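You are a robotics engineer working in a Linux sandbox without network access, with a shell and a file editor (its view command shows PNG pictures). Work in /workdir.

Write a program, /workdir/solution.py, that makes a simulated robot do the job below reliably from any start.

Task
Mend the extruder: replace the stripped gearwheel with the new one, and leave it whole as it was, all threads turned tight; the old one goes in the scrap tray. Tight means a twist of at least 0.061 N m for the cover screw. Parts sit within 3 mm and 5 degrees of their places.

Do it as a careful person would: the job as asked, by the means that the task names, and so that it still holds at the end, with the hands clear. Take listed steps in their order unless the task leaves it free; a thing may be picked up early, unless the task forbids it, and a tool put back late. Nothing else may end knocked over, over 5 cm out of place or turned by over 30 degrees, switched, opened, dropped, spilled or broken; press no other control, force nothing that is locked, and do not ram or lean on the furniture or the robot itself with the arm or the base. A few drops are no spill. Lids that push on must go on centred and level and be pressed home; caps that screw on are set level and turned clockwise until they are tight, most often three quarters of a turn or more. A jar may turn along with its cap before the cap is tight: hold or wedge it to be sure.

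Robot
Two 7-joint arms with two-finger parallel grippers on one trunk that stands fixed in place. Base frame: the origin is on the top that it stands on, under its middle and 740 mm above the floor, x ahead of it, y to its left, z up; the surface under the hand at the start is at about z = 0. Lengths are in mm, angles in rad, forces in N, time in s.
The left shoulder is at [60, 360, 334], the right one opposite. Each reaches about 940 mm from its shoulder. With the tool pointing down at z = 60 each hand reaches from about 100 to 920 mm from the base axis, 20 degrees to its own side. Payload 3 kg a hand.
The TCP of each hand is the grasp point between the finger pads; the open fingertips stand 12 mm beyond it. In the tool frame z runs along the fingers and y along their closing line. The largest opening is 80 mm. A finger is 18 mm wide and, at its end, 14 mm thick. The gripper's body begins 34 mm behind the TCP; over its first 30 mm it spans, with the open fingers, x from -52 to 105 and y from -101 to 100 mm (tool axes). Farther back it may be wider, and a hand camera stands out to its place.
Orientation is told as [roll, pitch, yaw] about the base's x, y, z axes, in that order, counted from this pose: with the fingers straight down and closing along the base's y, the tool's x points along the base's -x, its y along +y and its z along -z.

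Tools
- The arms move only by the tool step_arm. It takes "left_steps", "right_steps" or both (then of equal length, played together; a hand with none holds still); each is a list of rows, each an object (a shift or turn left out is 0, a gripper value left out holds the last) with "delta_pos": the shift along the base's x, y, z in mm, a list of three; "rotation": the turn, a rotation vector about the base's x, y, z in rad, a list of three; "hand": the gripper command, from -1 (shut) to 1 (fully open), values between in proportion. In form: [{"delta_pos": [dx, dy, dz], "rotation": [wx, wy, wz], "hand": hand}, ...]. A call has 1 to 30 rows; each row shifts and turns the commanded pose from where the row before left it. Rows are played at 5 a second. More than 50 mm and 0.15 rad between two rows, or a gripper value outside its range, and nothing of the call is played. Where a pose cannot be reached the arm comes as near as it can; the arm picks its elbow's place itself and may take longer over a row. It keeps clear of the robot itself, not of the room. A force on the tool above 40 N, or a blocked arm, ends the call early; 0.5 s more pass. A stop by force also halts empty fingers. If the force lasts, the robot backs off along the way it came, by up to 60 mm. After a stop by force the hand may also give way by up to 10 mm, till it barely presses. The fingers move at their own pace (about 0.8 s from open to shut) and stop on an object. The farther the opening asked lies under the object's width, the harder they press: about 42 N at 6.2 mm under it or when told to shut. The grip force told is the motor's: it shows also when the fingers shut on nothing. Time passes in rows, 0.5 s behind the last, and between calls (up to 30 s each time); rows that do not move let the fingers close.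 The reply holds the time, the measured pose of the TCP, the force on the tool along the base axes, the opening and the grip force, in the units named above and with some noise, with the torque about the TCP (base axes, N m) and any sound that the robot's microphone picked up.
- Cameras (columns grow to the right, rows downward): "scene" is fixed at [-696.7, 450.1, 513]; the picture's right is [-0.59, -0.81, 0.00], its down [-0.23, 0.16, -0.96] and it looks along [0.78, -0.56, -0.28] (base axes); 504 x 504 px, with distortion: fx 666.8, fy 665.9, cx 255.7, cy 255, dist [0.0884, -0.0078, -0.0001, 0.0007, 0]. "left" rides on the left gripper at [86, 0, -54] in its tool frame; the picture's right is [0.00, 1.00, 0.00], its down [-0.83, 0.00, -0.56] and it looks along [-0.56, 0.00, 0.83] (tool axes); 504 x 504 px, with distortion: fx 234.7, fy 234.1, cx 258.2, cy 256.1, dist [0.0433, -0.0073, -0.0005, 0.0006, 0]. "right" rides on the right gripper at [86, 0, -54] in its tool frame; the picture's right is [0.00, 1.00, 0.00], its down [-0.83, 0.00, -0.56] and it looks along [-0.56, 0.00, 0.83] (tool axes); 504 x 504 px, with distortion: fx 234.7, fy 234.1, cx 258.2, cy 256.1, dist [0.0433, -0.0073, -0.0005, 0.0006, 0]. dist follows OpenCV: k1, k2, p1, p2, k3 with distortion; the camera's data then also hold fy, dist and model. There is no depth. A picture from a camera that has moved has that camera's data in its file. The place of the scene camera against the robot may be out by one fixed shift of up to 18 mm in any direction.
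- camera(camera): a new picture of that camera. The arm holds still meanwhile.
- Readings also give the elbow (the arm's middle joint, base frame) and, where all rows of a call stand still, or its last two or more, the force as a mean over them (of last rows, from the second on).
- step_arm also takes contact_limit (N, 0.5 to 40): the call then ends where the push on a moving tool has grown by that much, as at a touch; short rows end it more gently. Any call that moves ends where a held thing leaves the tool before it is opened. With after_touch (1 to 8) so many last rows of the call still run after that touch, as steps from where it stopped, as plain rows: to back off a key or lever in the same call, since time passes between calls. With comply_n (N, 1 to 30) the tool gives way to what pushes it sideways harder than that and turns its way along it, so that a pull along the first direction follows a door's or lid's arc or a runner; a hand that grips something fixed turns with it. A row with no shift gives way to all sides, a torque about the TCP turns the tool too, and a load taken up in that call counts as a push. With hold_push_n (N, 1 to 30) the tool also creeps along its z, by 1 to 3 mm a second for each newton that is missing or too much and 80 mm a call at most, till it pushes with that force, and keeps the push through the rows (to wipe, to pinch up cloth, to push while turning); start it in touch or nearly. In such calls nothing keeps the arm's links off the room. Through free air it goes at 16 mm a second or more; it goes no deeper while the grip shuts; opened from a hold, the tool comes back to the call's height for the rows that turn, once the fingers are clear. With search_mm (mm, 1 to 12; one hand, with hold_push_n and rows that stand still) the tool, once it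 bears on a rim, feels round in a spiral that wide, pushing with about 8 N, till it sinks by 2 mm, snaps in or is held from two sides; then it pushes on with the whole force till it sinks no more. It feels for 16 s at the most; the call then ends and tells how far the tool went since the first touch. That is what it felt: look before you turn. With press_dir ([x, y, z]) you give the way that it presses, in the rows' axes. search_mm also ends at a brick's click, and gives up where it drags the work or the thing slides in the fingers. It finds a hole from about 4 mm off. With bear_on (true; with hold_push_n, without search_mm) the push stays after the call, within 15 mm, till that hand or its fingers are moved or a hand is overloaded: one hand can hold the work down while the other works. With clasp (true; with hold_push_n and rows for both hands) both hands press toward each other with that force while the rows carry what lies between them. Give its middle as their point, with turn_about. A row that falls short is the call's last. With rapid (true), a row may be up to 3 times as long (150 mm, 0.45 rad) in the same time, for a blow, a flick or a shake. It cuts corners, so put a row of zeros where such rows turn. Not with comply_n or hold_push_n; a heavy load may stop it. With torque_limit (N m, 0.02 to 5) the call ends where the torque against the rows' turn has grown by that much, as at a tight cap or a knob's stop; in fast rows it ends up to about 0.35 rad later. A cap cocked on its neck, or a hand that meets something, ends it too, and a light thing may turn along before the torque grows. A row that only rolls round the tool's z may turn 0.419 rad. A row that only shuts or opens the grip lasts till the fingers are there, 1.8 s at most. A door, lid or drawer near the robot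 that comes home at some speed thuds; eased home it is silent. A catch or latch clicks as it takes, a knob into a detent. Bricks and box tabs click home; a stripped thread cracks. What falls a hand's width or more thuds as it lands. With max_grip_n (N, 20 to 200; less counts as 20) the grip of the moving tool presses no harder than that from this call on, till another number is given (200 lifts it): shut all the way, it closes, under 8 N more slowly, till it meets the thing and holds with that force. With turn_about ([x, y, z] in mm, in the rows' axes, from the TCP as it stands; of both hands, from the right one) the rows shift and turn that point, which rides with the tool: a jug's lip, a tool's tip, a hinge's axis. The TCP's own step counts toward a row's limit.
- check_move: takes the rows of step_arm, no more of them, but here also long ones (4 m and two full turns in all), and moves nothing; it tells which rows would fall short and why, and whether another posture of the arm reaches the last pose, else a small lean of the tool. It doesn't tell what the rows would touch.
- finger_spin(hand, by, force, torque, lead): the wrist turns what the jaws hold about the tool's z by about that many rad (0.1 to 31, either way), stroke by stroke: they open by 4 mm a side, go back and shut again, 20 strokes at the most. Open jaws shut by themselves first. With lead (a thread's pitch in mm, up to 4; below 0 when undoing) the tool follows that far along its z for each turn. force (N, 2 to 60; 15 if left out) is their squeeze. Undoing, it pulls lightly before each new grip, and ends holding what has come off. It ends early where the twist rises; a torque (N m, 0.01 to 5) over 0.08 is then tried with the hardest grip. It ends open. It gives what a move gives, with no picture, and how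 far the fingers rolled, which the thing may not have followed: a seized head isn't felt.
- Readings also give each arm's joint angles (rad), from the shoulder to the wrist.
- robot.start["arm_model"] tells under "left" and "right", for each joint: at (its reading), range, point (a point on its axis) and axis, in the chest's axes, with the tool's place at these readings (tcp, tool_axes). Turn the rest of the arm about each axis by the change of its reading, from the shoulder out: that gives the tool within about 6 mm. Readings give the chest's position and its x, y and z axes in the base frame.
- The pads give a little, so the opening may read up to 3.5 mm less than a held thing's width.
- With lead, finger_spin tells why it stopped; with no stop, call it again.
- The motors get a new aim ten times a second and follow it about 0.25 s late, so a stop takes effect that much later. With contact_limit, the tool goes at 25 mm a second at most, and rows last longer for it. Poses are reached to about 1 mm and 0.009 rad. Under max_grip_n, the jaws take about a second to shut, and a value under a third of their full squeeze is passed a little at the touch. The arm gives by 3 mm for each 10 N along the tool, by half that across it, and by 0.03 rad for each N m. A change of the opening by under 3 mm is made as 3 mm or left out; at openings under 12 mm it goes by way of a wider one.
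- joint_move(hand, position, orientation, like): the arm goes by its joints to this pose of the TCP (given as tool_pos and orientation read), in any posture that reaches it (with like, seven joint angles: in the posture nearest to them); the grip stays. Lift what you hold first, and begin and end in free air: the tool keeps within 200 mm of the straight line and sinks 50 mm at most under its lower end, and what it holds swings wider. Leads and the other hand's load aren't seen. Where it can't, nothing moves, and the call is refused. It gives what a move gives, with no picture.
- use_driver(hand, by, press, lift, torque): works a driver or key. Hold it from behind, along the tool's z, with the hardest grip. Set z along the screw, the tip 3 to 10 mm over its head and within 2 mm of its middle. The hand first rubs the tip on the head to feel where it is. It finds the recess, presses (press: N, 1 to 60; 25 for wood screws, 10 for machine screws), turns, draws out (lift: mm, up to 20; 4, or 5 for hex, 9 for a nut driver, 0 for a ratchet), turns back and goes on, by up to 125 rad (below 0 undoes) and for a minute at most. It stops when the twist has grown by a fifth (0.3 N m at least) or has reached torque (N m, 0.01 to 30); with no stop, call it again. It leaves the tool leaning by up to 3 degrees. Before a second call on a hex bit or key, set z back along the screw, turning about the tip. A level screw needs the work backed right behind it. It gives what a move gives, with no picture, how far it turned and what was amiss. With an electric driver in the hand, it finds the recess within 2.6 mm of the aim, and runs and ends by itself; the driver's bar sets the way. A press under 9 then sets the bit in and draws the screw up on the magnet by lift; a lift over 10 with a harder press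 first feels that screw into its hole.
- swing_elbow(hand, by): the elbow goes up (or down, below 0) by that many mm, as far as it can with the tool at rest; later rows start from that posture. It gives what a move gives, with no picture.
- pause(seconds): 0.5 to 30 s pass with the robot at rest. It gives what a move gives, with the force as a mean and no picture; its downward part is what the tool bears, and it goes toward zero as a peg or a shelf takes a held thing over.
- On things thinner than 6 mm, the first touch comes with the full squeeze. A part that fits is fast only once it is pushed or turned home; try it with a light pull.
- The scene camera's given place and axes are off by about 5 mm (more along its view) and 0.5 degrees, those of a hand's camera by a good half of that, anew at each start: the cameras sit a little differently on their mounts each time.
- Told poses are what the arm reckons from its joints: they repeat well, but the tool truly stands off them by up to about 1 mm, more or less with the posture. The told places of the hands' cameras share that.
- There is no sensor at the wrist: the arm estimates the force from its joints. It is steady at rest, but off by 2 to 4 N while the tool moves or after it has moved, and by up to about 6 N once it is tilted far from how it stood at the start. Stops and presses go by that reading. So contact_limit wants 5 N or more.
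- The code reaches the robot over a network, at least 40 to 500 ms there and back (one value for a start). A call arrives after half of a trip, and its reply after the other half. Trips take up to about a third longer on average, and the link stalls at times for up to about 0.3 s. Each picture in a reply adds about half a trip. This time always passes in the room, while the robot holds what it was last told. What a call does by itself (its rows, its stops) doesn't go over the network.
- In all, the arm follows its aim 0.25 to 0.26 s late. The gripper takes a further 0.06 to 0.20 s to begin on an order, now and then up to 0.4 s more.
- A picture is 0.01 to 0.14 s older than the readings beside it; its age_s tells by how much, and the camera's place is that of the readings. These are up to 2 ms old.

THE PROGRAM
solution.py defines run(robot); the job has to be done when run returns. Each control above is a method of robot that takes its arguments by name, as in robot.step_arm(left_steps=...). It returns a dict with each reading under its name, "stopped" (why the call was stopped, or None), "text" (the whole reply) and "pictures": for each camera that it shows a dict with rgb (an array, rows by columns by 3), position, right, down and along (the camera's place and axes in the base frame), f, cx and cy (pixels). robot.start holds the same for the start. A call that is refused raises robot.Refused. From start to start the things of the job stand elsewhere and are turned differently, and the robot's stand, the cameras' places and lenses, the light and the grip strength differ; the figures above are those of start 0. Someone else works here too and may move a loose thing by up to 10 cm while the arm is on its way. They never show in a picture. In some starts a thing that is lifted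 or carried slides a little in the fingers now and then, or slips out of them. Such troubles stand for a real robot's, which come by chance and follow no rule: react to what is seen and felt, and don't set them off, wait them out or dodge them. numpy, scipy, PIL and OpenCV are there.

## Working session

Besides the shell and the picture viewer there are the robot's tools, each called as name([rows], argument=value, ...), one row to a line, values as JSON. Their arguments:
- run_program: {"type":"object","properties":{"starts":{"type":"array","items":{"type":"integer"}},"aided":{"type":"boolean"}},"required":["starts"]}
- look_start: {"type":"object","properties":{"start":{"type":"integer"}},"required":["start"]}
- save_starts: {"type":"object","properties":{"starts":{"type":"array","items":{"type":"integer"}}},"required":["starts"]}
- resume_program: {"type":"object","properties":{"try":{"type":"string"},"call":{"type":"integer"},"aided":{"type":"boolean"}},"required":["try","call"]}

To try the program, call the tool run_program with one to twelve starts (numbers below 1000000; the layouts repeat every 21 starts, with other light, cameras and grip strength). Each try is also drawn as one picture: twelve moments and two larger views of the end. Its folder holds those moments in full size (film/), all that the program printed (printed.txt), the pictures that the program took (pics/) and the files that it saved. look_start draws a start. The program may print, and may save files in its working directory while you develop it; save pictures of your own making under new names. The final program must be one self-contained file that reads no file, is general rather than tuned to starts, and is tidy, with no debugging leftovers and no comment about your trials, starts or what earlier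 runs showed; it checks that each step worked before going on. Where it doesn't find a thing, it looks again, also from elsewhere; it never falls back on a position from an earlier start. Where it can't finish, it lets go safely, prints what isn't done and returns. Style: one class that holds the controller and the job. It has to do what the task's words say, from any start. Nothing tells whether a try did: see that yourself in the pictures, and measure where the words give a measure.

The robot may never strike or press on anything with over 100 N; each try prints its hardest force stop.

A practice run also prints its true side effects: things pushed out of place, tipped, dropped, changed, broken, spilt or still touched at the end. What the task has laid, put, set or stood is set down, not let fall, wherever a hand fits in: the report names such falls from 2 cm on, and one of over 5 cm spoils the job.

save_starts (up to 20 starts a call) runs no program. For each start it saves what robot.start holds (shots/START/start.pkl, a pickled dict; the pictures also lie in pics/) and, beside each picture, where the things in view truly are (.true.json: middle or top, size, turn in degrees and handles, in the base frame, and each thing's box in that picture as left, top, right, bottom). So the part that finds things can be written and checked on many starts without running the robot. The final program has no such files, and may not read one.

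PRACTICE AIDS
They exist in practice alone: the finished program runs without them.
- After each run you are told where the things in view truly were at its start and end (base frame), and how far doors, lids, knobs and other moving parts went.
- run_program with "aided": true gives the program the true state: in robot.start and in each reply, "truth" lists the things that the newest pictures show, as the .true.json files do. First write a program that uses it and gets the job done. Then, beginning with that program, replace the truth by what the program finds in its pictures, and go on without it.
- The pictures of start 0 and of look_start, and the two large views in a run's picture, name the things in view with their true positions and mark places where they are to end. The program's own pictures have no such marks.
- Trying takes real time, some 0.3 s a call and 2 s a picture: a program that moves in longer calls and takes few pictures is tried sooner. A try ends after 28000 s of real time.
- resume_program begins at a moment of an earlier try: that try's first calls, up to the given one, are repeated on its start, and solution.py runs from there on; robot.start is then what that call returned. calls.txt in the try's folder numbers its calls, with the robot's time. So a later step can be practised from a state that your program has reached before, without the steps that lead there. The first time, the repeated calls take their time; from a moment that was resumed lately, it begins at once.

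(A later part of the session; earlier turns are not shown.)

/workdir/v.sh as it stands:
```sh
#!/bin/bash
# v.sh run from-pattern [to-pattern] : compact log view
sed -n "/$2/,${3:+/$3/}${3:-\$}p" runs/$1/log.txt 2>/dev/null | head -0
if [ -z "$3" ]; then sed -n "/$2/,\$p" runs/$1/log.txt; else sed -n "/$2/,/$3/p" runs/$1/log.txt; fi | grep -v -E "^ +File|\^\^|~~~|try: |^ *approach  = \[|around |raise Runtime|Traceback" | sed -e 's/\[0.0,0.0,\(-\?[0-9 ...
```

```bash
cd /workdir && cat src/survey.py src/gear.py dev.py; sed -n 1,200p src/job.py
```

```text
    # ------------------------------------------------------------------ finding things on the bench

    def search(self, pictures, shape, height, like=None):
        """The place at this height where the shape's edges fit best, or None; like is about its heading."""
        maps, shown = self.bench_maps(pictures, lambda image: tint(image, shape.colour), height + shape.top)
        mask = ((maps > 0.2) | ~shown).all(0) & shown.any(0)
        best, best_seen = None, 0.5
        for contour in cv2.findContours(np.uint8(mask), cv2.RETR_EXTERNAL, cv2.CHAIN_APPROX_SIMPLE)[0]:
            corners = cv2.boxPoints(cv2.minAreaRect(BENCH[contour[:, 0, 1], contour[:, 0, 0]].astype(np.float32)))
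            long, short = sorted(np.diff(corners[:3], axis=0), key=length, reverse=True)
            if not (0.75 < length(long) / shape.size[0] < 1.7 and 0.75 < length(short) / shape.size[1] < 2):
                continue
            for yaw in np.arctan2(long[1], long[0]) + np.array([0, np.pi]):
                if like is None or np.cos(yaw - like) > 0:
                    place, seen = self.fit(pictures, shape.edges, (np.r_[corners.mean(0), height], turned(yaw)), reach=10)
                    if np.sort(seen)[-2:].mean() > best_seen:
                        best, best_seen = place, np.sort(seen)[-2:].mean()
        return best

    def find_driver(self, pictures, colour):
        """The x and y of an upright driver with a handle of this colour, or None."""
        layers = []
        for height in (90, 105, 120, 135):
            maps, shown = self.bench_maps(pictures, lambda image: np.float32(tint(image, colour) > 0.55), height)
            narrow = np.array([blurred(layer, 2.5) - 0.8 * blurred(layer, 10) for layer in maps])
            layers.append(np.where(shown, narrow, 1).min(0) * (shown.sum(0) > 1))
        edges = DRIVER.copy()
        edges[:, 6:9] = np.sign(edges[:, 6:7]) * colour
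        for guess in peaks(np.min(layers, 0) + np.mean(layers, 0), 0.5, 4):
            place, seen = self.fit(pictures, edges, (np.r_[guess, DRIVER_TOP], np.eye(3)), [6, 6, 2, 0, 0, 0], 6)
            if np.sort(seen)[-2:].mean() > 0.5:
                return place[0][:2]
        return None

    def find_leaflet(self, pictures):
        """The middle and the heading of the long, white edge on which the leaflet stands, or None."""
        maps, shown = self.bench_maps(pictures, lambda image: np.log(image.min(2) + 10), 2.0)
        smooth = np.array([cv2.blur(layer, (3, 3)) for layer in maps])
        steps = np.clip(np.roll(smooth, -2, 1) - np.roll(smooth, 2, 1), -0.3, 0.3)
        steps = np.float32(mean_where(steps, np.roll(shown, -4, 1) & np.roll(shown, 4, 1)))
        whiter = np.clip(np.roll(smooth, -4, 1) - np.roll(smooth, 9, 1), -0.3, 0.3)
        steps += mean_where(whiter, np.roll(shown, -6, 1) & np.roll(shown, 11, 1))
        best, best_score = None, 0.2
        for yaw in np.arange(-0.6, 0.6, 0.01):
            points = BENCH[200, 220] + (BENCH[120:280] - BENCH[200, 220]) @ turned(yaw)[:2, :2].T
            score = cv2.blur(sample(steps, (points - BENCH[0, 0])[..., ::-1] / 2), (210, 1), borderType=cv2.BORDER_CONSTANT)
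            if score.max() > best_score:
                best, best_score = (points.reshape(-1, 2)[score.argmax()], yaw), score.max()
        return best

    def roundness(self, pictures):
        """A map of how much each spot of the bench looks like the middle of a gearwheel."""
        score = np.zeros(BENCH.shape[:2])
        for height in (15.0, 23.0):
            maps, shown = self.bench_maps(pictures, lambda image: np.log(image.mean(2) + 15), height)
            offsets = grid(np.arange(-9, 10), np.arange(-9, 10)).reshape(19, 19, 2)
            rim = np.exp(-0.5 * ((length(offsets) - 6.3) / 0.8) ** 2)
            twice = np.exp(2j * np.arctan2(offsets[..., 0], offsets[..., 1])) * rim / rim.sum()
            rounds = []
            for layer in maps:
                slope = cv2.Sobel(layer, -1, 1, 0) + 1j * cv2.Sobel(layer, -1, 0, 1)
                lines = slope ** 2 / (np.abs(slope) ** 2 + 0.3 ** 2)
                rounds.append(cv2.filter2D(lines.real, -1, twice.real) + cv2.filter2D(lines.imag, -1, twice.imag))
            inside = np.array([blurred(mask, 4) > 0.97 for mask in shown])
            score = np.maximum(score, (np.array(rounds) * inside).sum(0) / (inside.sum(0) + 0.5))
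        return score

    def changes(self, before, after):
        """A map of how much each spot of the bench has changed between two sets of pictures from the same poses."""
        def detail(image):
            shade = np.log(image.mean(2) + 15)
            return blurred(shade, 0.8) - blurred(shade, 6)

        (old, shown), (new, also_shown) = (self.bench_maps(pictures, detail, DISC_MIDDLE) for pictures in (before, after))
        count = min(len(before), len(after))
        shown = shown[:count] & also_shown[:count]
        return np.exp(mean_where(np.log([blurred(np.abs(a - b), 3) + 0.01 for a, b in zip(old, new)]), shown)) * (shown.sum(0) > 1)

    def bare_bench(self, pictures):
        """A map of how far each spot is from the nearest edge or colour, in mm."""
        shades, shown = self.bench_maps(pictures, lambda image: np.log(blurred(image.mean(2), 1) + 15), 1.0)
        slopes = np.array([np.hypot(cv2.Sobel(layer, -1, 1, 0), cv2.Sobel(layer, -1, 0, 1)) for layer in shades])
        colours, _ = self.bench_maps(pictures, lambda image: np.ptp(blurred(image, 1), axis=2) / (image.mean(2) + 15), 1.0)
        bare = ((slopes < 0.2) & (colours < 0.25) & shown).sum(0) >= np.maximum(shown.sum(0) - 1, 2)
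        return 2 * cv2.distanceTransform(np.uint8(cv2.medianBlur(np.uint8(bare), 3)), cv2.DIST_L2, 3)

    # ------------------------------------------------------------------ seeing a gearwheel

    @staticmethod
    def line_map(picture, sigma):
        """For each pixel, the products of the shade's slopes, whatever the contrast there."""
        shade = np.log(blurred(picture["image"].mean(2), 0.5) + 12)
        x, y = cv2.Sobel(shade, -1, 1, 0, scale=1 / 8), cv2.Sobel(shade, -1, 0, 1, scale=1 / 8)
        contrast = 0.5 * (x * x + y * y + blurred(x * x + y * y, 2)) + 0.02 ** 2
        return blurred(np.dstack([x * x, 2 * x * y, y * y]) / contrast[..., None], sigma)

    def gear_scores(self, picture, lines, middles, axes):
        """How well the picture's lines agree with a gearwheel that has its disc at each middle, along each axis."""
        radius, angle, height = GEAR_MARKS[:, :3].T
        outward, around = turned(angle)[:, :, 0], turned(angle)[:, :, 1]
        view = unit(self.camera_place(picture)[0] - middles)
        rise = (view * axes).sum(1)[:, None]
        front = unit(view - rise * axes)
        frames = np.stack([front, np.cross(axes, front), axes], 1)
        points = middles[:, None] + (radius[:, None] * outward + (height - DISC_MIDDLE)[:, None] * UP) @ frames
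        ways = (GEAR_MARKS[:, 3:4] * outward + GEAR_MARKS[:, 4:5] * around + GEAR_MARKS[:, 5:6] * UP) @ frames
        pixels = self.project(picture, points)
        u, v = np.moveaxis(unit(self.project(picture, points + 0.3 * ways) - pixels), -1, 0)
        strength = (sample(lines, pixels) * np.stack([v * v, -u * v, u * u], -1)).sum(-1)
        facing = GEAR_MARKS[:, 6] * np.cos(angle) * np.sqrt(1.001 - rise ** 2) + GEAR_MARKS[:, 7] * rise + GEAR_MARKS[:, 8]
        return (strength * (3 * facing).clip(0, 1)) @ GEAR_MARKS[:, 9]

    def fit_gear(self, pictures, middles, axes, slack, frame=np.eye(3)):
        """Fit a gearwheel to the pictures, from guesses at its disc's middle and its axis. Returns its place and a score.

        slack tells how far the best guess may be off: a shift along the frame's axes, and a turn about them.
        """
        middles, axes = np.atleast_2d(middles, axes)
        guesses, changes, spread = np.arange(len(middles)), np.zeros((len(middles), 6)), 1.0
        for sigma in (2.0, 1.3, 0.8, 0.5):
            maps = [self.line_map(picture, sigma) for picture in pictures]
            for _ in range(4):
                parents = self.random.integers(len(guesses), size=250)
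                guesses = np.r_[guesses, guesses[parents]]
                changes = np.vstack([changes, changes[parents] + self.random.normal(0, spread, (250, 6)) * (np.array(slack) > 0)])
                shifts, turns = ((changes * slack).reshape(-1, 2, 3) @ frame.T).transpose(1, 0, 2)
                tried = middles[guesses] + shifts, Rotation.from_rotvec(turns).apply(axes[guesses])
                scores = np.mean([self.gear_scores(picture, lines, *tried) for picture, lines in zip(pictures, maps)], 0)
                best = np.argsort(0.02 * length(changes) ** 2 - scores)[:int(8 + 30 * spread)]
                guesses, changes, spread = guesses[best], changes[best], 0.78 * spread
        middle, axis = tried[0][best[0]], tried[1][best[0]]
        return (middle - DISC_MIDDLE * axis, turned(np.arctan2(axis[1], axis[0]), np.arccos(min(axis[2], 1)))), scores[best[0]]

    def gear_near(self, pictures, point):
        """The place and the score of the gearwheel that fits best near the point, however it lies."""
        lies = np.vstack([grid([0], [0, np.pi]), grid(np.arange(14) * np.pi / 7, [0.6, 1.57, 2.2])])
        middles = point + grid(np.arange(-9, 10, 2.25), np.arange(-9, 10, 2.25), [0, 4.5, 9])
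        pairs = grid(np.arange(len(middles)), np.arange(len(lies)))
        axes = turned(*lies.T)[:, :, 2]
        return self.fit_gear(pictures, middles[pairs[:, 0]], axes[pairs[:, 1]], [1.5, 1.5, 2, 0.15, 0.15, 0.15])

    def brownness(self, pictures, place):
        """How brown a gearwheel is: the stripped one is, the new one is grey."""
        points = grid([-8, 0, 8], [-8, 0, 8], [8, 14]) @ place[1].T + place[0]
        return np.median([sample(tint(picture["image"], BRASS), self.project(picture, points[None])) for picture in pictures])


import builtins, pickle, traceback, time, inspect
_LOG=open('log.txt','w')
np.set_printoptions(suppress=True,precision=2,linewidth=200)
def log(*a): builtins.print(*a,file=_LOG,flush=True)
SHORT={'gearwheel':'new','extruder body':'body','extruder cover':'cov','cover screw':'scr','stripped gearwheel':'old','scrap tray':'tray','red hex driver':'drv'}
def fmt(v):
    if isinstance(v,tuple) and len(v)==2 and getattr(v[1],'shape',0)==(3,3):
        e=np.degrees(Rotation.from_matrix(v[1]).as_euler('xyz')); return f'<{np.round(v[0],1).tolist()} {np.round(e,1).tolist()}>'.replace(', ',',')
    if isinstance(v,(tuple,list)): return '('+' '.join(fmt(u) for u in v[:8])+')'
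    if isinstance(v,dict): return f"pic{v.get('n','')}"
    if isinstance(v,np.ndarray): return str(np.round(v,2).tolist()).replace(', ',',') if v.size<13 else f'a{v.shape}'
    if isinstance(v,float): return f'{v:.2f}'
    return str(v)[:60]
class Spy:
    def __init__(s,robot): s._r=robot; s.start=robot.start; s.Refused=robot.Refused; s.n=0; s.truth=[]; s.t=0
    def __getattr__(s,name):
        def f(**k):
            s.n+=1
            rep=getattr(s._r,name)(**k)
            s.truth=rep.get('truth') or s.truth; s.t=rep.get('t',s.t)
            odd={a:b for a,b in rep.items() if b and not a.startswith(('left_','right_','chest','left joints','right joints')) and a not in('t','text','pictures','truth','arm_model','taken','stops so far') and not (name=='check_move' and 'short' not in a)}
            odd={a:b for a,b in odd.items() if not a.startswith('stopped in')}
            if odd: log(f'    ! call {s.n} t={s.t} {name}',str(odd).replace('the force on the tool changed by as much as was asked','touch').replace("; the commanded pose now lies on the row's line, as far along as the tool got",'')[:200],*([rep['left_tool_pos'],rep['left_contact_force']] if 'left_tool_pos' in rep else []))
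            if name=='joint_move': log(f'    joint_move t={s.t}',rep['right_joint angles'][:3])
            return rep
        return f
class Dev(ExtruderRepair):
    depth=0; pics=0; seen={}
    def picture(self):
        p=super().picture(); self.pics+=1; p['n']=self.pics
        tag=[f.function for f in inspect.stack()[1:9] if f.function not in('w','<listcomp>','look_at','picture','<genexpr>')][0]
        T=self.robot.truth; out=[]
        for t in T:
            if t['name'] in SHORT:
                k=SHORT[t['name']]; d=f"{[int(v) for v in t['centre']]}y{t['yaw']:.0f}t{t['tilt']}".replace(' ','')
                if k=="scr": k+=str(sum(u["name"]==t["name"] and (u["centre"][0]+2*u["centre"][1]<t["centre"][0]+2*t["centre"][1]) for u in T))
                if self.seen.get(k)!=d: out.append(k[:3]+d)
                self.seen[k]=d
        log('  '*self.depth+f'pic{self.pics} call {self.robot.n} t={self.robot.t} {fmt(self.measured())} w={self.width}',*out)
        d={k:v for k,v in self.state.items() if k not in('pictures','text')}; d.update(truth=T,mount=self.mount,held=self.held,load=self.load,extruder=self.extruder,balance=self.balance,yaw=self.measured()[3])
        pickle.dump(({k:v for k,v in p.items() if k not in('image','clear','past load')},d),open(f'p{self.pics:03d}_{tag}.pkl','wb'))
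        p['truth']=T
        return p
    def grip(self,opening):
        if opening and 4<self.width<10: _LOG.write(f"[{self.width} {self.state['left_torque'][2]}]")
        return super().grip(opening)
def trace(name,args=True,enter=False):
    f=getattr(Dev,name)
    def w(self,*a,**k):
        if enter: log('  '*self.depth+f'> {name} call {self.robot.n} t={self.robot.t}',fmt(a) if args and a else '')
        self.depth+=1; t0=time.process_time()
        try: r=f(self,*a,**k)
        finally: self.depth-=1
        dt=time.process_time()-t0
        if not enter or r is not None: log('  '*self.depth+name,fmt(a) if args and not enter else '','=',fmt(r),f'cpu {dt:.0f}' if dt>3 else '')
        return r
    setattr(Dev,name,w)
for n in 'approach search fit hold gear_spots fit_gear brownness screw_lifts sight_held_gear'.split(): trace(n,False)
for n in 'lower'.split(): trace(n)
for n in 'find_extruder take_off_cover scrap_old_gear fit_new_gear put_on_cover tighten_screws turn_screw grip_cover survey shift_extruder grip_gear insert_gear feel_home find_gear set_aside put_in_tray'.split():
    if hasattr(Dev,n): trace(n,n in('turn_screw','find_gear','shift_extruder'),True)
_ns=Dev.note_surroundings
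def quiet(self):
    global log
    l=log; log=lambda *a:None
    try: _ns(self)
    finally: log=l
    log('  '*self.depth+'around',*[k[:3]+fmt(v[0][:2]) for k,v in self.obstacles.items() if k in('red driver','leaflet','tray')])
Dev.note_surroundings=quiet
def run(robot):
    x=Dev(Spy(robot))
    try: x.run()
    except Exception: log(traceback.format_exc())
    log('mount',x.mount*[1,1,1,57.3,57.3,57.3]); log('END',x.robot.n,x.robot.t)

    # ------------------------------------------------------------------ looking about

    def look_at(self, point, yaw=None, tilt=0.3, distance=135):
        """A picture of the point from a clear side, as near as may be to this yaw and tilt of the hand."""
        options = grid(np.arange(-4.8, 0.5, 0.2), np.arange(-0.2, 0.7, 0.2), distance * np.array([1, 1.25, 1.6, 2.1]))
        frames = turned(options[:, 0], options[:, 1]) @ FINGERS_DOWN
        cameras = point - options[:, 2:] * (frames @ CAMERA_AXIS)
        sight = point + np.arange(35, 135, 10)[:, None, None] * unit(cameras - point)
        hidden = np.any([(box_distance((sight - centre) @ axes, half) < rounding + 12).any(0)
                         for centre, axes, half, rounding in self.obstacles.values()], 0)
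        costs = (4 * np.abs(options[:, 0] - (self.aim[3] if yaw is None else yaw)) + 15 * np.abs(options[:, 1] - tilt)
                 + 12 * options[:, 2] / distance + 25 * hidden)
        self.approach(np.c_[cameras - frames @ CAMERA_PLACE, options[:, :2]], costs)
        return self.picture()

    def survey(self, poses=OVERVIEWS):
        """Picture the bench from above, and note what has to be kept clear of."""
        self.overviews = [self.picture() for pose in poses if self.travel(np.array(pose, float))]
        require(len(self.overviews) > 1, "the bench could not be looked over")
        self.note_surroundings()

    def look_for(self, shape, place, note, tilt=0.3):
        """Look closely at a thing and note its place; if it is not there, search the bench. Tells whether it was found."""
        for attempt in range(4):
            if attempt % 2:
                self.survey(OVERVIEWS if attempt == 1 else OVERVIEWS + MORE_OVERVIEWS)
                place = self.search(self.overviews, shape, place[0][2], heading(place[1])) or place
                note(place)
            picture = self.look_at(place[0] + shape.top * UP, -1.5 * attempt if attempt else None, tilt)
            found, seen = self.fit([self.past_load(picture)], shape.edges, place, reach=10)
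            if seen[0] > 0.6:
                note(found)
                return True
        return False

    def note_surroundings(self):
        for name, colour in (("red driver", RED), ("blue driver", BLUE)):
            spot = self.find_driver(self.overviews, colour)
            if spot is not None:
                self.obstacles[name] = (np.r_[spot, 112], np.eye(3), np.array([0, 0, 30]), 12.5)
                self.obstacles[name + " socket"] = (np.r_[spot, 40], np.eye(3), np.array([0, 0, 40]), 9)
        foot = self.find_leaflet(self.overviews)
        if foot is not None:
            axes = turned(foot[1], 0.47)
            self.obstacles["leaflet"] = (np.r_[foot[0], 0] + axes @ [30, 0, 150], axes, np.array([30, 218, 150]), 0)
        tray = self.search(self.overviews, TRAY, TRAY_TOP)
        if tray is not None:
            self.note_tray(tray)

    def note_tray(self, place):
        self.tray = place
        self.obstacles["tray"] = (place[0] - 13 * UP, place[1], np.array([42, 35, 5]), 8)

    def note_extruder(self, place):
        self.extruder = origin, axes = place
        self.obstacles["base plate"] = (origin - 76 * UP, axes, np.array([65, 50, 3]), 0)
        self.obstacles["body"] = (origin - 51 * UP, axes, np.array([35, 22, 26]), 0)
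        self.obstacles["shaft"] = (self.seat() + 19 * UP, axes, np.array([0, 0, 9]), 4)
        for index, screw in enumerate(SCREWS):
            self.obstacles[f"post {index}"] = (origin + axes @ screw - 22 * UP, axes, np.array([0, 0, 7]), 5.5)

    def note_cover(self, place):
        self.cover = origin, axes = place
        self.obstacles["cover"] = (origin - 7.5 * axes[:, 2], axes, np.array([33, 18, 5.5]), 2)
        self.obstacles["screws"] = (origin + 5 * axes[:, 2], axes, np.array([27, 0, 0.5]), 4.3)

    def note_closed(self, place):
        self.note_extruder(place)
        self.note_cover(place)

    def note_gear(self, name, place):
        self.gears[name] = origin, axes = place
        self.obstacles[name] = (origin + DISC_MIDDLE * axes[:, 2], axes, np.zeros(3), 13.5)
        self.obstacles[name + " shaft"] = (origin + 16 * axes[:, 2], axes, np.array([0, 0, 12]), 4)

    def seat(self):
        """Where the end of a gearwheel's stub belongs."""
        return self.extruder[0] + self.extruder[1] @ BUSH - 7 * UP

    def find_extruder(self):
        """Find the closed extruder, and learn from all sides of it how the camera sits on the hand."""
        self.obstacles["unseen"] = (np.array([350, -300, 0]), np.eye(3), np.array([500, 700, 280]), 0)
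        self.survey()
        place = self.search(self.overviews, COVER, COVER_TOP)
        if None in (place, self.tray) or not {"red driver", "leaflet"} <= set(self.obstacles):
            self.survey(MORE_OVERVIEWS + OVERVIEWS)
            place = self.search(self.overviews, COVER, COVER_TOP)
        require(None not in (place, self.tray), "the extruder or the scrap tray was not found")
        del self.obstacles["unseen"]
        self.note_closed(place)
        require(self.look_for(COVER, place, self.note_closed), "the extruder was not found")
        origin, axes = self.extruder
        pictures = [self.look_at(origin, yaw, tilt) for yaw, tilt in ((-4.6, 0.0), (-3.0, 0.0), (-1.6, 0.0), (0.0, 0.0), (-0.4, 0.5))]
        fits = [self.fit(pictures, COVER.edges, (origin, axes @ turned(yaw)), reach=14) for yaw in (0, np.pi)]
        place, seen = self.fit(pictures + self.overviews, COVER.edges, max(fits, key=lambda fit: fit[1].sum())[0],
                               reach=12, calibrate=True)
        require(np.median(seen) > 0.6, "the extruder's cover was not recognised")
        self.note_closed(place)
        self.note_surroundings()

    # ------------------------------------------------------------------ picking up and setting down

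    def lost_load(self):
        return self.held is not None and self.width < self.held_width - 5

    def hold(self, place, points, widths):
        """Shut the fingers on the thing at this place, which has these points. Tells whether they have it."""
        self.held_width = self.grip(0)
        if not widths[0] < self.held_width < widths[1]:
            return False
        self.held_points = points
        self.note_held(place)
        return True

    def note_held(self, place):
        tcp, frame = self.measured()[:3], self.measured_frame()
        self.held = ((place[0] - tcp) @ frame, frame.T @ place[1])
        self.load = self.held_points @ self.held[1].T + self.held[0]

    def held_place(self):
        frame = self.measured_frame()
        return self.measured()[:3] + frame @ self.held[0], frame @ self.held[1]

    def release(self, rise=26):
        """Open the fingers as far as they were before they shut, and draw them up."""
        self.grip(self.last_opening)
        self.held, self.load = None, np.zeros((0, 3))
        self.move(raised(self.aim, rise), step=7)

    def poses_to_set(self, origins, headings):
        """Hand poses that would put the held thing at these origins and headings, as upright as the hand can lean."""
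        hand = self.held[1].T @ FINGERS_DOWN
        tilt = np.clip(np.arctan2(-hand[2, 0], hand[2, 2]), -0.52, 0.75)
        poses = hand_poses(np.atleast_2d(origins), np.atleast_1d(headings) + np.arctan2(-hand[0, 1], hand[1, 1]), tilt)
        poses[:, :3] -= tool_frame(poses) @ self.held[0]
        return poses

    def poses_to_rest(self, spots, headings):
        """The same, with the held thing's lowest point as high as the spots."""
        poses = self.poses_to_set(spots, headings)
        poses[:, 2] = spots[:, 2] - (self.load @ tool_frame(poses[0])[2]).min()
        return poses

    def lower(self, pose, beyond=0.0, slow_from=0.0):
        """Go down to the pose and beyond it, till something is touched. Returns the height left above the pose."""
        stopped = self.aim[2] > pose[2] + slow_from + 1 and self.move(raised(pose, slow_from), step=5, contact_limit=8)
        if slow_from and not stopped:
            self.move(raised(pose, -beyond), step=1, contact_limit=6)
        return self.measured()[2] - pose[2]

    def feel_home(self, pose, depth, spread, tries):
        """Lower the held thing at one likely spot round the pose after another, till it goes in and is pressed home.

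        It lies depth mm high where it misses. spread tells how far off it may be, ahead of the hand and to its side.
        """
        spots = grid(np.arange(-4, 4.1, 0.2), np.arange(-4, 4.1, 0.2), [0])
        chance = np.exp(-0.5 * length(spots[:, :2] / spread) ** 2)
        spots = spots @ turned(pose[3]).T
        for _ in range(tries):
            target = pose + np.r_[spots[chance.argmax()], 0, 0]
            self.move(raised(target, depth + 4), step=4, contact_limit=8)
            if self.lower(target, 2, depth + 4) < depth - 1.5:
                self.move(raised(target, -5), step=1, contact_limit=10)
            if self.lost_load() or self.measured()[2] < pose[2] + 0.4 * depth:
                return not self.lost_load()
            chance *= 1 - 0.9 * np.exp(-(length(spots[:, :2] + pose[:2] - self.measured()[:2]) / 0.9) ** 4)
            chance *= 1 - 0.3 * np.exp(-(length(spots[:, :2] + pose[:2] - target[:2]) / 0.5) ** 2)
            self.move(np.r_[self.aim[:2], pose[2] + depth + 4, pose[3:]], step=4)
        return False

    def free_spots(self, size, near):
        """Places on the bare bench for a thing of that size: spots, headings, and what speaks against each."""
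        bare = self.bare_bench(self.overviews)
        spots = grid(np.arange(60, 400, 12), np.arange(-450, 60, 12), heading(self.extruder[1]) + np.arange(4) * np.pi / 2)
        corners = grid(np.linspace(-0.5, 0.5, 7) * size[0], np.linspace(-0.5, 0.5, 5) * size[1], [0.0])
        points = corners @ turned(spots[:, 2]).transpose(0, 2, 1) + (spots * [1, 1, 0])[:, None]
        free = on_map(bare, points).min(1)
        taken = np.min([box_distance((points - centre) @ axes, half).min(1) - rounding
                        for centre, axes, half, rounding in self.obstacles.values()], 0)
        costs = length(spots[:, :2] - near[:2]) / 25 - 0.6 * free.clip(0, 15) + 20 * (free < 1)
        if NEW in self.obstacles:
            costs += (130 - length(spots[:, :2] - self.obstacles[NEW][0][:2])).clip(0) / 5
        best = np.argsort(np.where(taken > 12, costs, np.inf))[:400]
        return spots[best] * [1, 1, 0], spots[best, 2], costs[best]

    def set_aside(self, size, see_held):
        """Set the held thing down on a free spot of the bench. Returns its place, or None if the hand has lost it."""
        spots, headings, costs = self.free_spots(size, self.aim)
        pose = self.approach(self.poses_to_rest(spots, headings), costs, 24, ())
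        if self.lost_load():
            return None
        require(pose is not None, "there is no free place to set it down")
        see_held()
        place = self.held_place()
        self.lower(self.poses_to_rest(place[0][None] * [1, 1, 0], heading(place[1]))[0], 8, 12)
        place = None if self.lost_load() else self.held_place()
        self.release()
        return place
```

```bash
cd /workdir && sed -n 200,617p src/job.py
```

```text
    # ------------------------------------------------------------------ the screws

    def see_closed_extruder(self):
        shape = COVER._replace(edges=cover_edges(self.lifts))
        require(self.look_for(shape, self.extruder, self.note_closed), "the extruder is no longer to be found")

    def see_screws(self):
        """Look at the screws from the side, and note how far each stands above its seat."""
        sides = heading(self.extruder[1]) + np.pi * np.arange(-2.5, 2)
        sides = sides[(sides > -4.4) & (sides < 0.6)]
        for _ in range(2):
            pictures = [self.look_at(self.extruder[0], sides[np.abs(sides - self.aim[3]).argmin()], -0.1)]
            place, seen = self.fit(pictures, cover_edges(self.lifts), self.extruder)
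            if seen[0] > 0.55:
                break
            self.see_closed_extruder()
        self.note_closed(place)
        lifts = self.screw_lifts(pictures, place)
        self.lifts = np.where(lifts < 1.5, 0, np.where(lifts > 3, SCREW_TRAVEL, lifts))

    def screw_grip(self, index):
        return self.extruder[0] + self.extruder[1] @ SCREWS[index] + SCREW_GRIP * UP

    def stroke_ends(self, spot, shoulders=None):
        """The two hand poses at the ends of the longest clear turn of the fingers round this spot."""
        poses = np.array([[*spot, yaw, 0.0] for yaw in np.arange(-5.4, 0.8, 0.05)])
        if shoulders is None:
            self.turn_right_shoulder(poses)
        clear = np.minimum(*(self.clearance(raised(poses, height), ON_COVER, shoulders) for height in (0, 22))) > 4
        ends = np.flatnonzero(np.diff(np.r_[False, clear, False])).reshape(-1, 2)
        return poses[ends[np.diff(ends).argmax()] - [0, 1]] if len(ends) else poses[[0, 0]]

    def turn_screw(self, index, turns):
        """Turn a screw with the fingers, stroke by stroke; turns above zero undo it."""
        self.grip(SCREW_OPENING)
        for _ in range(14):
            first, last = self.stroke_ends(self.screw_grip(index))[::1 if turns > 0 else -1]
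            require(abs(last[3] - first[3]) > 0.3, "there is no room to turn a cover screw")
            if not self.travel(raised(first, 22), [first, last]):
                continue
            place, seen = self.fit([self.picture()], cover_edges(self.lifts), self.extruder)
            if seen[0] > 0.45:
                break
            self.see_closed_extruder()
            if length(self.screw_grip(index) - first[:3]) < 3 and self.travel(raised(first, 22)):
                place = self.extruder
                break
        else:
            require(False, "a cover screw is out of reach")
        self.note_closed(place)
        first[:3] = last[:3] = self.screw_grip(index)
        strokes = int(np.ceil(2 * np.pi * turns / (last[3] - first[3])))
        last[3] = first[3] + 2 * np.pi * turns / strokes
        heights = self.lifts[index] + PITCH * turns * np.arange(strokes + 1) / strokes
        self.move(raised(first, 14), step=5)
        if self.lower(raised(first, heights[0])) < 2:
            for start, end in zip(heights.clip(0, SCREW_TRAVEL), heights[1:].clip(0, SCREW_TRAVEL + 1)):
                self.move(raised(first, start), step=52)
                if not 4.5 < self.grip(0) < 10:
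                    break
                self.move(raised(last, end), step=52)
                self.grip(SCREW_OPENING)
                self.lifts[index] = min(end, SCREW_TRAVEL)
        self.release(first[2] + 22 - self.aim[2])

    def undo_screws(self):
        for index in (0, 1):
            for _ in range(4):
                self.turn_screw(index, (SCREW_TRAVEL - self.lifts[index]) / PITCH + 1.6)
                self.see_screws()
                if self.lifts[index] == SCREW_TRAVEL:
                    break
            else:
                require(False, "a cover screw did not come undone")

    def tighten_screws(self):
        """Run both screws down, then turn on till the fingers slip on their heads, which takes more twist than is asked."""
        for index in (0, 1):
            for _ in range(4):
                self.turn_screw(index, -self.lifts[index] / PITCH - 1)
                self.see_screws()
                if self.lifts[index] == 0:
                    break
            else:
                require(False, "a cover screw did not go down")
        for index in (1, 0):
            self.turn_screw(index, -2.5)
        self.see_screws()
        require(not self.lifts.any(), "a cover screw stands proud")

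    # ------------------------------------------------------------------ the cover

    def grip_cover(self, also_at=None):
        """Take the cover by its edges, in a way that would suit a second place too. Tells whether the hand has it."""
        def grasps(place):
            return hand_poses(place[0] + options[:, :1] * place[1][:, 0] + (finger_depth(options[:, 2:]) - 12.5) * UP,
                              heading(place[1]) + options[:, 1], options[:, 2])

        tilts = np.arange(-0.4, 0.5, 0.1)
        for size, options in ((40, grid([0, -8, 8], [0, np.pi], tilts)), (70, grid([0], [-np.pi / 2, np.pi / 2], tilts))):
            self.grip(min(size + 16, 80))
            room = np.inf if also_at is None else self.clearance(grasps(also_at), ON_COVER, SHOULDER_ANGLES)
            pose = self.approach(grasps(self.cover), np.abs(options) @ [0.3, 0, 15], 26, ON_COVER, room)
            if pose is None:
                continue
            chosen = length(grasps(self.cover) - pose).argmin()
            place, seen = self.fit([self.picture()], cover_edges(self.lifts), self.cover, reach=9)
            if seen[0] < 0.45:
                return False
            self.note_cover(place)
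            pose = grasps(place)[chosen]
            self.move(raised(pose, 22), step=5)
            if self.lower(pose) < 2 and self.hold(place, COVER_POINTS, (size - 4, size + 2)):
                del self.obstacles["cover"], self.obstacles["screws"]
                return True
            self.release()
        return False

    def see_held_cover(self):
        """Measure how the cover sits in the fingers."""
        place, seen = self.fit([self.picture()], COVER.edges, self.held_place(), [4, 4, 4, 0.1, 0.1, 0.03], 14)
        if seen[0] > 0.4:
            self.note_held(place)

    def make_reachable(self):
        """Where the arm cannot work on both screws, shift the extruder a little. Returns its old origin then."""
        origin, axes = self.extruder

        def shortest_stroke(shift):
            return min(np.ptp(self.stroke_ends(self.screw_grip(index) + shift, SHOULDER_ANGLES)[:, 3]) for index in (0, 1))

        self.grip(SCREW_OPENING)
        if shortest_stroke(0) > 0.9:
            return None
        plate = box_surface((-65, 65, -50, 50, -76, -75), 10) @ axes.T + origin
        others = [self.obstacles[name] for name in self.obstacles if name not in ON_COVER + ["base plate"]]
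        shifts = [shift for shift in grid(np.arange(-32, 33, 8), np.arange(-32, 33, 8), [0]) if length(shift) < 38 and all(
            box_distance((plate + shift - centre) @ axes, half).min() > rounding + 5 for centre, axes, half, rounding in others)]
        self.shift_extruder(origin + max(shifts, key=lambda shift: min(shortest_stroke(shift), 2) - length(shift) / 100))
        return origin

    def shift_extruder(self, origin):
        """Carry the closed extruder by its cover, just above the bench, to this origin."""
        for _ in range(3):
            if self.grip_cover((origin, self.extruder[1])):
                pose = self.aim + np.r_[origin - self.cover[0], 0, 0]
                self.play([*between(self.aim, raised(self.aim, 7), 2), *between(raised(self.aim, 7), raised(pose, 7), 4)])
                self.move(np.r_[self.aim[:2], pose[2:]], step=1)
                self.note_closed((np.r_[self.held_place()[0][:2], COVER_TOP], self.extruder[1]))
                self.release()
            self.see_closed_extruder()
            if length(self.extruder[0] - origin) < 4:
                break

    def lift_off_cover(self):
        """Take the cover off the extruder. Tells whether it came; if a screw still holds it, it is let go again."""
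        if not self.grip_cover():
            self.see_closed_extruder()
            require(self.grip_cover(), "the cover could not be gripped")
        pose = self.aim
        if self.move(raised(pose, 12), step=1.2, contact_limit=7) and not self.lost_load():
            self.lower(pose)
            self.note_cover(self.extruder)
            self.release()
            return False
        self.lifts = np.zeros(2)
        self.move(raised(pose, 28), step=6)
        return True

    def take_off_cover(self):
        for _ in range(4):
            self.undo_screws()
            self.survey()
            self.first_overviews = self.overviews
            self.note_gear(NEW, (np.r_[self.gear_spots(None)[0][:2], 0], np.eye(3)))
            if self.lift_off_cover():
                break
        else:
            require(False, "the cover did not come off")
        self.see_held_cover()
        place = self.set_aside((70, 60), self.see_held_cover)
        require(place is not None, "the cover was dropped")
        self.note_cover(place)

    def put_on_cover(self):
        for _ in range(4):
            self.see_open_extruder(OPEN_EXTRUDER)
            lying = np.r_[self.cover[0][:2], COVER_LEGS], turned(heading(self.cover[1]))
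            require(self.look_for(COVER, lying, self.note_cover), "the cover was not found")
            if not self.grip_cover(self.extruder):
                continue
            self.move(raised(self.aim, 22), step=6)
            pose = self.approach(self.poses_to_set(self.extruder[0], heading(self.extruder[1])), 0, 28, ON_COVER)
            require(not self.lost_load(), "the cover was dropped")
            if pose is not None:
                self.see_held_cover()
                pose = self.poses_to_set(self.extruder[0], heading(self.extruder[1]))[0]
                self.move(raised(pose, 26), step=5)
                if self.feel_home(pose, 5, (1.0, 0.8), 10):
                    self.lifts = np.full(2, SCREW_TRAVEL)
                    self.note_cover(self.extruder)
                    self.release()
                    return
                self.move(raised(pose, 28), step=6)
            place = self.set_aside((70, 60), self.see_held_cover)
            require(place is not None, "the cover was dropped")
            self.note_cover(place)
        require(False, "the cover did not go on")

    # ------------------------------------------------------------------ the gearwheels

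    def see_open_extruder(self, shape):
        require(self.look_for(shape, self.extruder, self.note_extruder, 0.5), "the open extruder is no longer to be found")

    def gear_spots(self, last_seen):
        """Points at which the pictures of the bench suggest a gearwheel, the likeliest first."""
        colours, shown = self.bench_maps(self.overviews, lambda image: np.ptp(blurred(image, 1.5), axis=2) / (image.mean(2) + 15), 15.0)
        score = self.roundness(self.overviews) - (mean_where(colours, shown) - 0.3).clip(0, 0.3)
        if last_seen is not None:
            score += 6 * self.changes(self.first_overviews, self.overviews).clip(0, 0.1) - length(BENCH - last_seen[:2]) / 1000
        points = np.dstack([BENCH, np.full(BENCH.shape[:2], DISC_MIDDLE)])
        for name in {"cover", "red driver socket", "blue driver socket", "leaflet", "body"} & set(self.obstacles):
            centre, axes, half, rounding = self.obstacles[name]
            score[box_distance((points - centre) @ axes, half) < rounding + 6] = -1
        return [np.r_[spot, DISC_MIDDLE] for spot in peaks(score, -0.9, 7)]

    def see_gear(self, name, point):
        """Look from above and aslant for this gearwheel near the point, and note its place. Tells whether it is there."""
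        pictures = [self.look_at(point, tilt=0.6, distance=125), self.look_at(point, tilt=-0.1)]
        place, score = self.gear_near(pictures, point)
        if score < GEAR_SEEN or (self.brownness(pictures, place) > 0.19) != (name == OLD):
            return False
        self.note_gear(name, place)
        self.gear_pictures = pictures
        return True

    def find_gear(self, name):
        """Find a gearwheel where it was seen last, or else wherever it has got to."""
        origin, axes = self.gears[name]
        last_seen = origin + DISC_MIDDLE * axes[:, 2]
        if name in self.obstacles and self.see_gear(name, last_seen):
            return
        for poses in (OVERVIEWS, OVERVIEWS + MORE_OVERVIEWS):
            self.survey(poses)
            spots = self.gear_spots(last_seen)
            spots.insert(2, self.seat() + 15 * UP)
            for point in spots:
                self.note_gear(name, (point - DISC_MIDDLE * UP, np.eye(3)))
                if self.see_gear(name, point):
                    return
        require(False, f"the {name} was not found")

    def gear_grasps(self, place, options):
        """Hand poses for the rim of a gearwheel, from rows of yaw, tilt and offset ahead of the hand."""
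        origin, axes = place
        yaw, tilt, offset = options.T
        if axes[2, 2] > UPRIGHT:
            height = 8.5 - 2.5 * np.abs(tilt).clip(0, 0.6) + finger_depth(tilt) - DISC_MIDDLE
            reach = (5 * np.sin(tilt) + offset)[:, None] * turned(yaw)[:, :, 0] + height[:, None] * UP
            return hand_poses(origin + DISC_MIDDLE * axes[:, 2] + reach, yaw, tilt)
        poses = hand_poses(origin + DISC_MIDDLE * axes[:, 2] + 8 * turned(yaw, tilt)[:, :, 2], yaw, tilt)
        poses[:, 2] = np.maximum(poses[:, 2], origin[2] + (GEAR_POINTS @ axes[2]).min() + 2 + finger_depth(tilt))
        return poses

    def grip_gear(self, name):
        """Take a gearwheel by its rim and lift it, so that it can be stood upright. Tells whether the hand has it."""
        origin, axes = place = self.gears[name]
        self.grip(GEAR_OPENING)
        tilts, close_to = np.arange(-0.5, 0.85, 0.1), [name, name + " shaft", "body", "shaft"]
        if axes[2, 2] > UPRIGHT:
            options = grid(np.arange(-5.4, 0.8, 0.1), tilts, [0, -4, 4])
            at_seat = self.clearance(self.gear_grasps((self.seat(), np.eye(3)), options[::3]), close_to, SHOULDER_ANGLES)
            unfit = np.tile(np.repeat(at_seat.reshape(-1, len(tilts)).max(0) < 4, 3), len(options) // (3 * len(tilts)))
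            costs = np.abs(options) @ [0, 10, 0.6] + 30 * unfit
        else:
            options = grid(heading(axes) + np.r_[0, -0.15, 0.15, np.pi, np.pi - 0.15, np.pi + 0.15], tilts, [0])
            aside = options[:, 0] - heading(axes)
            needed = options[:, 1] - np.arccos(axes[2, 2]) * np.sign(np.cos(aside))
            costs = 3 * np.abs(options[:, 1]) + 15 * np.abs(np.sin(aside)) + 25 * (np.abs(needed - 0.15) - 0.45).clip(0)
        grasps = self.gear_grasps(place, options)
        pose = self.approach(grasps, costs, 22, close_to)
        if pose is None:
            return False
        picture = self.picture()
        middle = origin + DISC_MIDDLE * axes[:, 2]
        if self.fit_gear([picture], middle, axes[:, 2], [1, 1, 0, 0, 0, 0])[1] < GEAR_SEEN:
            return False
        (origin, axes), _ = self.fit_gear(self.gear_pictures + [picture], middle, axes[:, 2],
                                          [1, 1, 1] + [0 if axes[2, 2] > UPRIGHT else 0.05] * 3)
        pose = self.gear_grasps((origin, axes), options[None, length(grasps - pose).argmin()])[0]
        left = self.lower(pose)
        hand = turned(self.measured()[3])
        middle = origin + DISC_MIDDLE * axes[:, 2]
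        middle -= (middle - self.measured()[:3]) @ hand[:, 1] * hand[:, 1]
        axes = turned(heading(hand), np.arctan2(axes[:, 2] @ hand[:, 0], axes[2, 2]))
        if left > 2.5 or not self.hold((middle - DISC_MIDDLE * axes[:, 2], axes), GEAR_POINTS, (21, 28)):
            self.release()
            return False
        del self.obstacles[name], self.obstacles[name + " shaft"]
        self.first_sight = self.sight_held_gear()
        self.gripped = self.held
        self.move(raised(self.aim, 10), step=3, contact_limit=12)
        self.move(raised(pose, 38 if origin[2] > 30 else 24), step=6)
        return True

    def sight_held_gear(self):
        """Where the disc's middle shows in the tool frame, as x and z, and how far the axis leans there."""
        origin, axes = self.held_place()
        (origin, axes), _ = self.fit_gear([self.picture()], origin + DISC_MIDDLE * axes[:, 2], axes[:, 2],
                                          [2.5, 0.4, 2.5, 0, 0.15, 0], self.measured_frame())
        middle, axis = np.array([origin + DISC_MIDDLE * axes[:, 2] - self.measured()[:3], axes[:, 2]]) @ self.measured_frame()
        return np.array([middle[0], middle[2], np.arctan2(-axis[0], -axis[2])])

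    def see_held_gear(self):
        """Check whether the gearwheel has slid in the fingers since they shut, and allow for it. Tells whether it has."""
        x, z, lean = self.sight_held_gear() - self.first_sight
        if abs(0.57 * x + 0.82 * z) < 0.9 and abs(wrap(lean)) < 0.07:
            return False
        origin, axes = self.gripped
        middle, axes = origin + DISC_MIDDLE * axes[:, 2] + [x, 0, z], turned(0.0, lean) @ axes
        frame = self.measured_frame()
        self.note_held((self.measured()[:3] + frame @ (middle - DISC_MIDDLE * axes[:, 2]), frame @ axes))
        return True

    def let_go_of_gear(self, name):
        """After a gearwheel has left the fingers by itself: note about where, and get the hand clear."""
        self.gears[name] = self.held_place()
        self.release(10)

    def in_tray(self, name):
        middle = (self.obstacles[name][0] - self.tray[0]) @ self.tray[1]
        return box_distance(middle + 10 * UP, np.array([44, 37, 10])) < 0

    def put_in_tray(self):
        """Set the held gearwheel down in the middle of the scrap tray."""
        for _ in range(3):
            headings = heading(self.tray[1]) + np.arange(0, 2 * np.pi, 0.2)
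            spots = np.tile(self.tray[0] - TRAY_DEPTH * UP, (len(headings), 1))
            pose = self.approach(self.poses_to_rest(spots, headings), 0, 50, ["tray"])
            if self.lost_load():
                return self.let_go_of_gear(OLD)
            place, seen = self.fit([self.past_load(self.picture())], TRAY.edges, self.tray, reach=10)
            if pose is not None and seen[0] > 0.45:
                self.see_held_gear()
                origin, axes = self.held_place()
                self.lower(self.poses_to_rest(place[0][None] - TRAY_DEPTH * UP, heading(axes))[0], 6, 10)
                self.note_gear(OLD, self.held_place())
                return self.release(45)
            self.look_for(TRAY, self.tray, self.note_tray)
        require(False, "the scrap tray could not be reached")

    def scrap_old_gear(self):
        self.see_open_extruder(OPEN_EXTRUDER)
        self.note_gear(OLD, (self.seat(), np.eye(3)))
        for _ in range(7):
            self.find_gear(OLD)
            if self.in_tray(OLD):
                return
            if self.grip_gear(OLD):
                self.put_in_tray()
        require(False, "the stripped gearwheel did not get into the tray")

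    def insert_gear(self):
        """Put the held gearwheel's stub into the bush. Tells whether it went home; the hand still holds it."""
        headings = np.arange(0, 2 * np.pi, 0.1)
        poses = self.poses_to_set(np.tile(self.seat(), (len(headings), 1)), headings)
        pose = self.approach(poses, 0, 38, ["body", "shaft"])
        if pose is None:
            return False
        place, seen = self.fit([self.past_load(self.picture())], EMPTY_EXTRUDER.edges, self.extruder)
        if seen[0] < 0.45:
            return False
        self.note_extruder(place)
        slid = self.see_held_gear()
        pose = self.poses_to_set(self.seat(), heading(self.held_place()[1]))[0]
        self.move(raised(pose, 34), step=5)
        if self.feel_home(pose, 7, (1.4 if slid else 0.9, 0.6), 8):
            return True
        self.move(raised(pose, 38), step=6)
        return False

    def fit_new_gear(self):
        for _ in range(10):
            self.see_open_extruder(OPEN_EXTRUDER if self.is_seated(NEW) else EMPTY_EXTRUDER)
            self.find_gear(NEW)
            if self.is_seated(NEW):
                return
            upright = self.gears[NEW][1][2, 2] > UPRIGHT
            if not self.grip_gear(NEW):
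                continue
            if upright and self.insert_gear():
                self.note_gear(NEW, self.held_place())
                self.release(32)
            elif self.lost_load() or (place := self.set_aside((50, 50), self.see_held_gear)) is None:
                self.let_go_of_gear(NEW)
            else:
                self.note_gear(NEW, place)
        require(False, "the new gearwheel did not go in")

    def is_seated(self, name):
        origin, axes = self.gears[name]
        return length(origin - self.seat()) < 3.5 and axes[2, 2] > 0.99

    def run(self):
        lift = (450 - self.state["right_tool_pos"][2]) / 6
        self.call("step_arm", right_steps=[{"delta_pos": [0, 0, lift]}] * 6)
        self.move(np.r_[self.aim[:2], 380, self.aim[3:]])
        self.park_right_arm(SHOULDER_ANGLES[0])
        self.find_extruder()
        home = self.make_reachable()
        self.take_off_cover()
        self.scrap_old_gear()
        self.fit_new_gear()
        self.put_on_cover()
        self.tighten_screws()
        if home is not None:
            self.shift_extruder(home)
```

```bash
cd /workdir && W=220 ./v.sh 028_start21 '> find_extruder' | sed 's/ scr\[[^ ]*//g' | tail -30; tail -12 runs/028_start21/log.txt
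```

```text
joint_move t=21.5 [0.36, -0.33, -1.909]
pic4 t=24.3 [230.2,-303.4,132.9,-3.19,0.2] w=79.9
fit = (<[256.5,-303.8,78.3] -90.5> [0.53]) 
> survey t=24.3 
pic5 t=30.5 [290.5,-60.5,379.9,0.01,0.45] w=79.9
pic6 t=33.3 [300.4,-300.7,345.3,0,0.35] w=79.9
pic7 t=39.4 [259.6,-180.4,380.3,-3.09,0.35] w=79.9
fit = (<[252.6,-304.2,78.3] -89.6> [0.49,0.89,0.21]) 
search = <[252.6,-304.2,78.3] -89.6> 
pic8 t=44.5 [251.7,-326.4,132.7,-1.59,0.2] w=79.9
fit = (<[253.2,-303.2,78.3] -88.7> [0.23]) 
joint_move t=45.8 [0.358, -0.332, -1.908]
pic9 t=50.9 [230.9,-303.2,133.0,-3.19,0.2] w=79.9
fit = (<[256.6,-304.0,78.3] -90.8> [0.47]) 
> survey t=50.9 
pic10 t=57.0 [290.0,-60.0,379.8,0.01,0.45] w=79.9
pic11 t=59.8 [299.3,-300.1,344.5,0,0.35] w=79.9
pic12 t=65.9 [260.4,-180.2,380.1,-3.09,0.35] w=79.9
pic13 t=70.4 [289.5,-370.0,349.4,-1.6,0] w=79.9
pic14 t=74.3 [329.8,40.5,379.5,-0.79,0.3] w=79.9
fit = (<[253.5,-305.3,78.3] -90.3> [0.26,0.92,0.17,0.52,0.37]) 
search = <[253.5,-305.3,78.3] -90.3> 
pic15 t=84.4 [251.0,-283.7,132.8,-4.59,0.2] w=79.9
fit = (<[253.0,-306.6,78.3] -88.3> [0.32]) 
self.find_extruder()
require(self.look_for(COVER, place, self.note_closed), "the extruder was not found")
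RuntimeError: the extruder was not found

mount [0. 0. 0. 0. 0. 0.]
END 50 84.4
  File "solution.py", line 1445, in w
    try: r=f(self,*a,**k)
           ~^^^^^^^^^^^^^
  File "solution.py", line 866, in find_extruder
    require(self.look_for(COVER, place, self.note_closed), "the extruder was not found")
    ~~~~~~~^^^^^^^^^^^^^^^^^^^^^^^^^^^^^^^^^^^^^^^^^^^^^^^^^^^^^^^^^^^^^^^^^^^^^^^^^^^^^
  File "solution.py", line 122, in require
    raise RuntimeError(trouble)
RuntimeError: the extruder was not found

mount [0. 0. 0. 0. 0. 0.]
END 50 84.4
```

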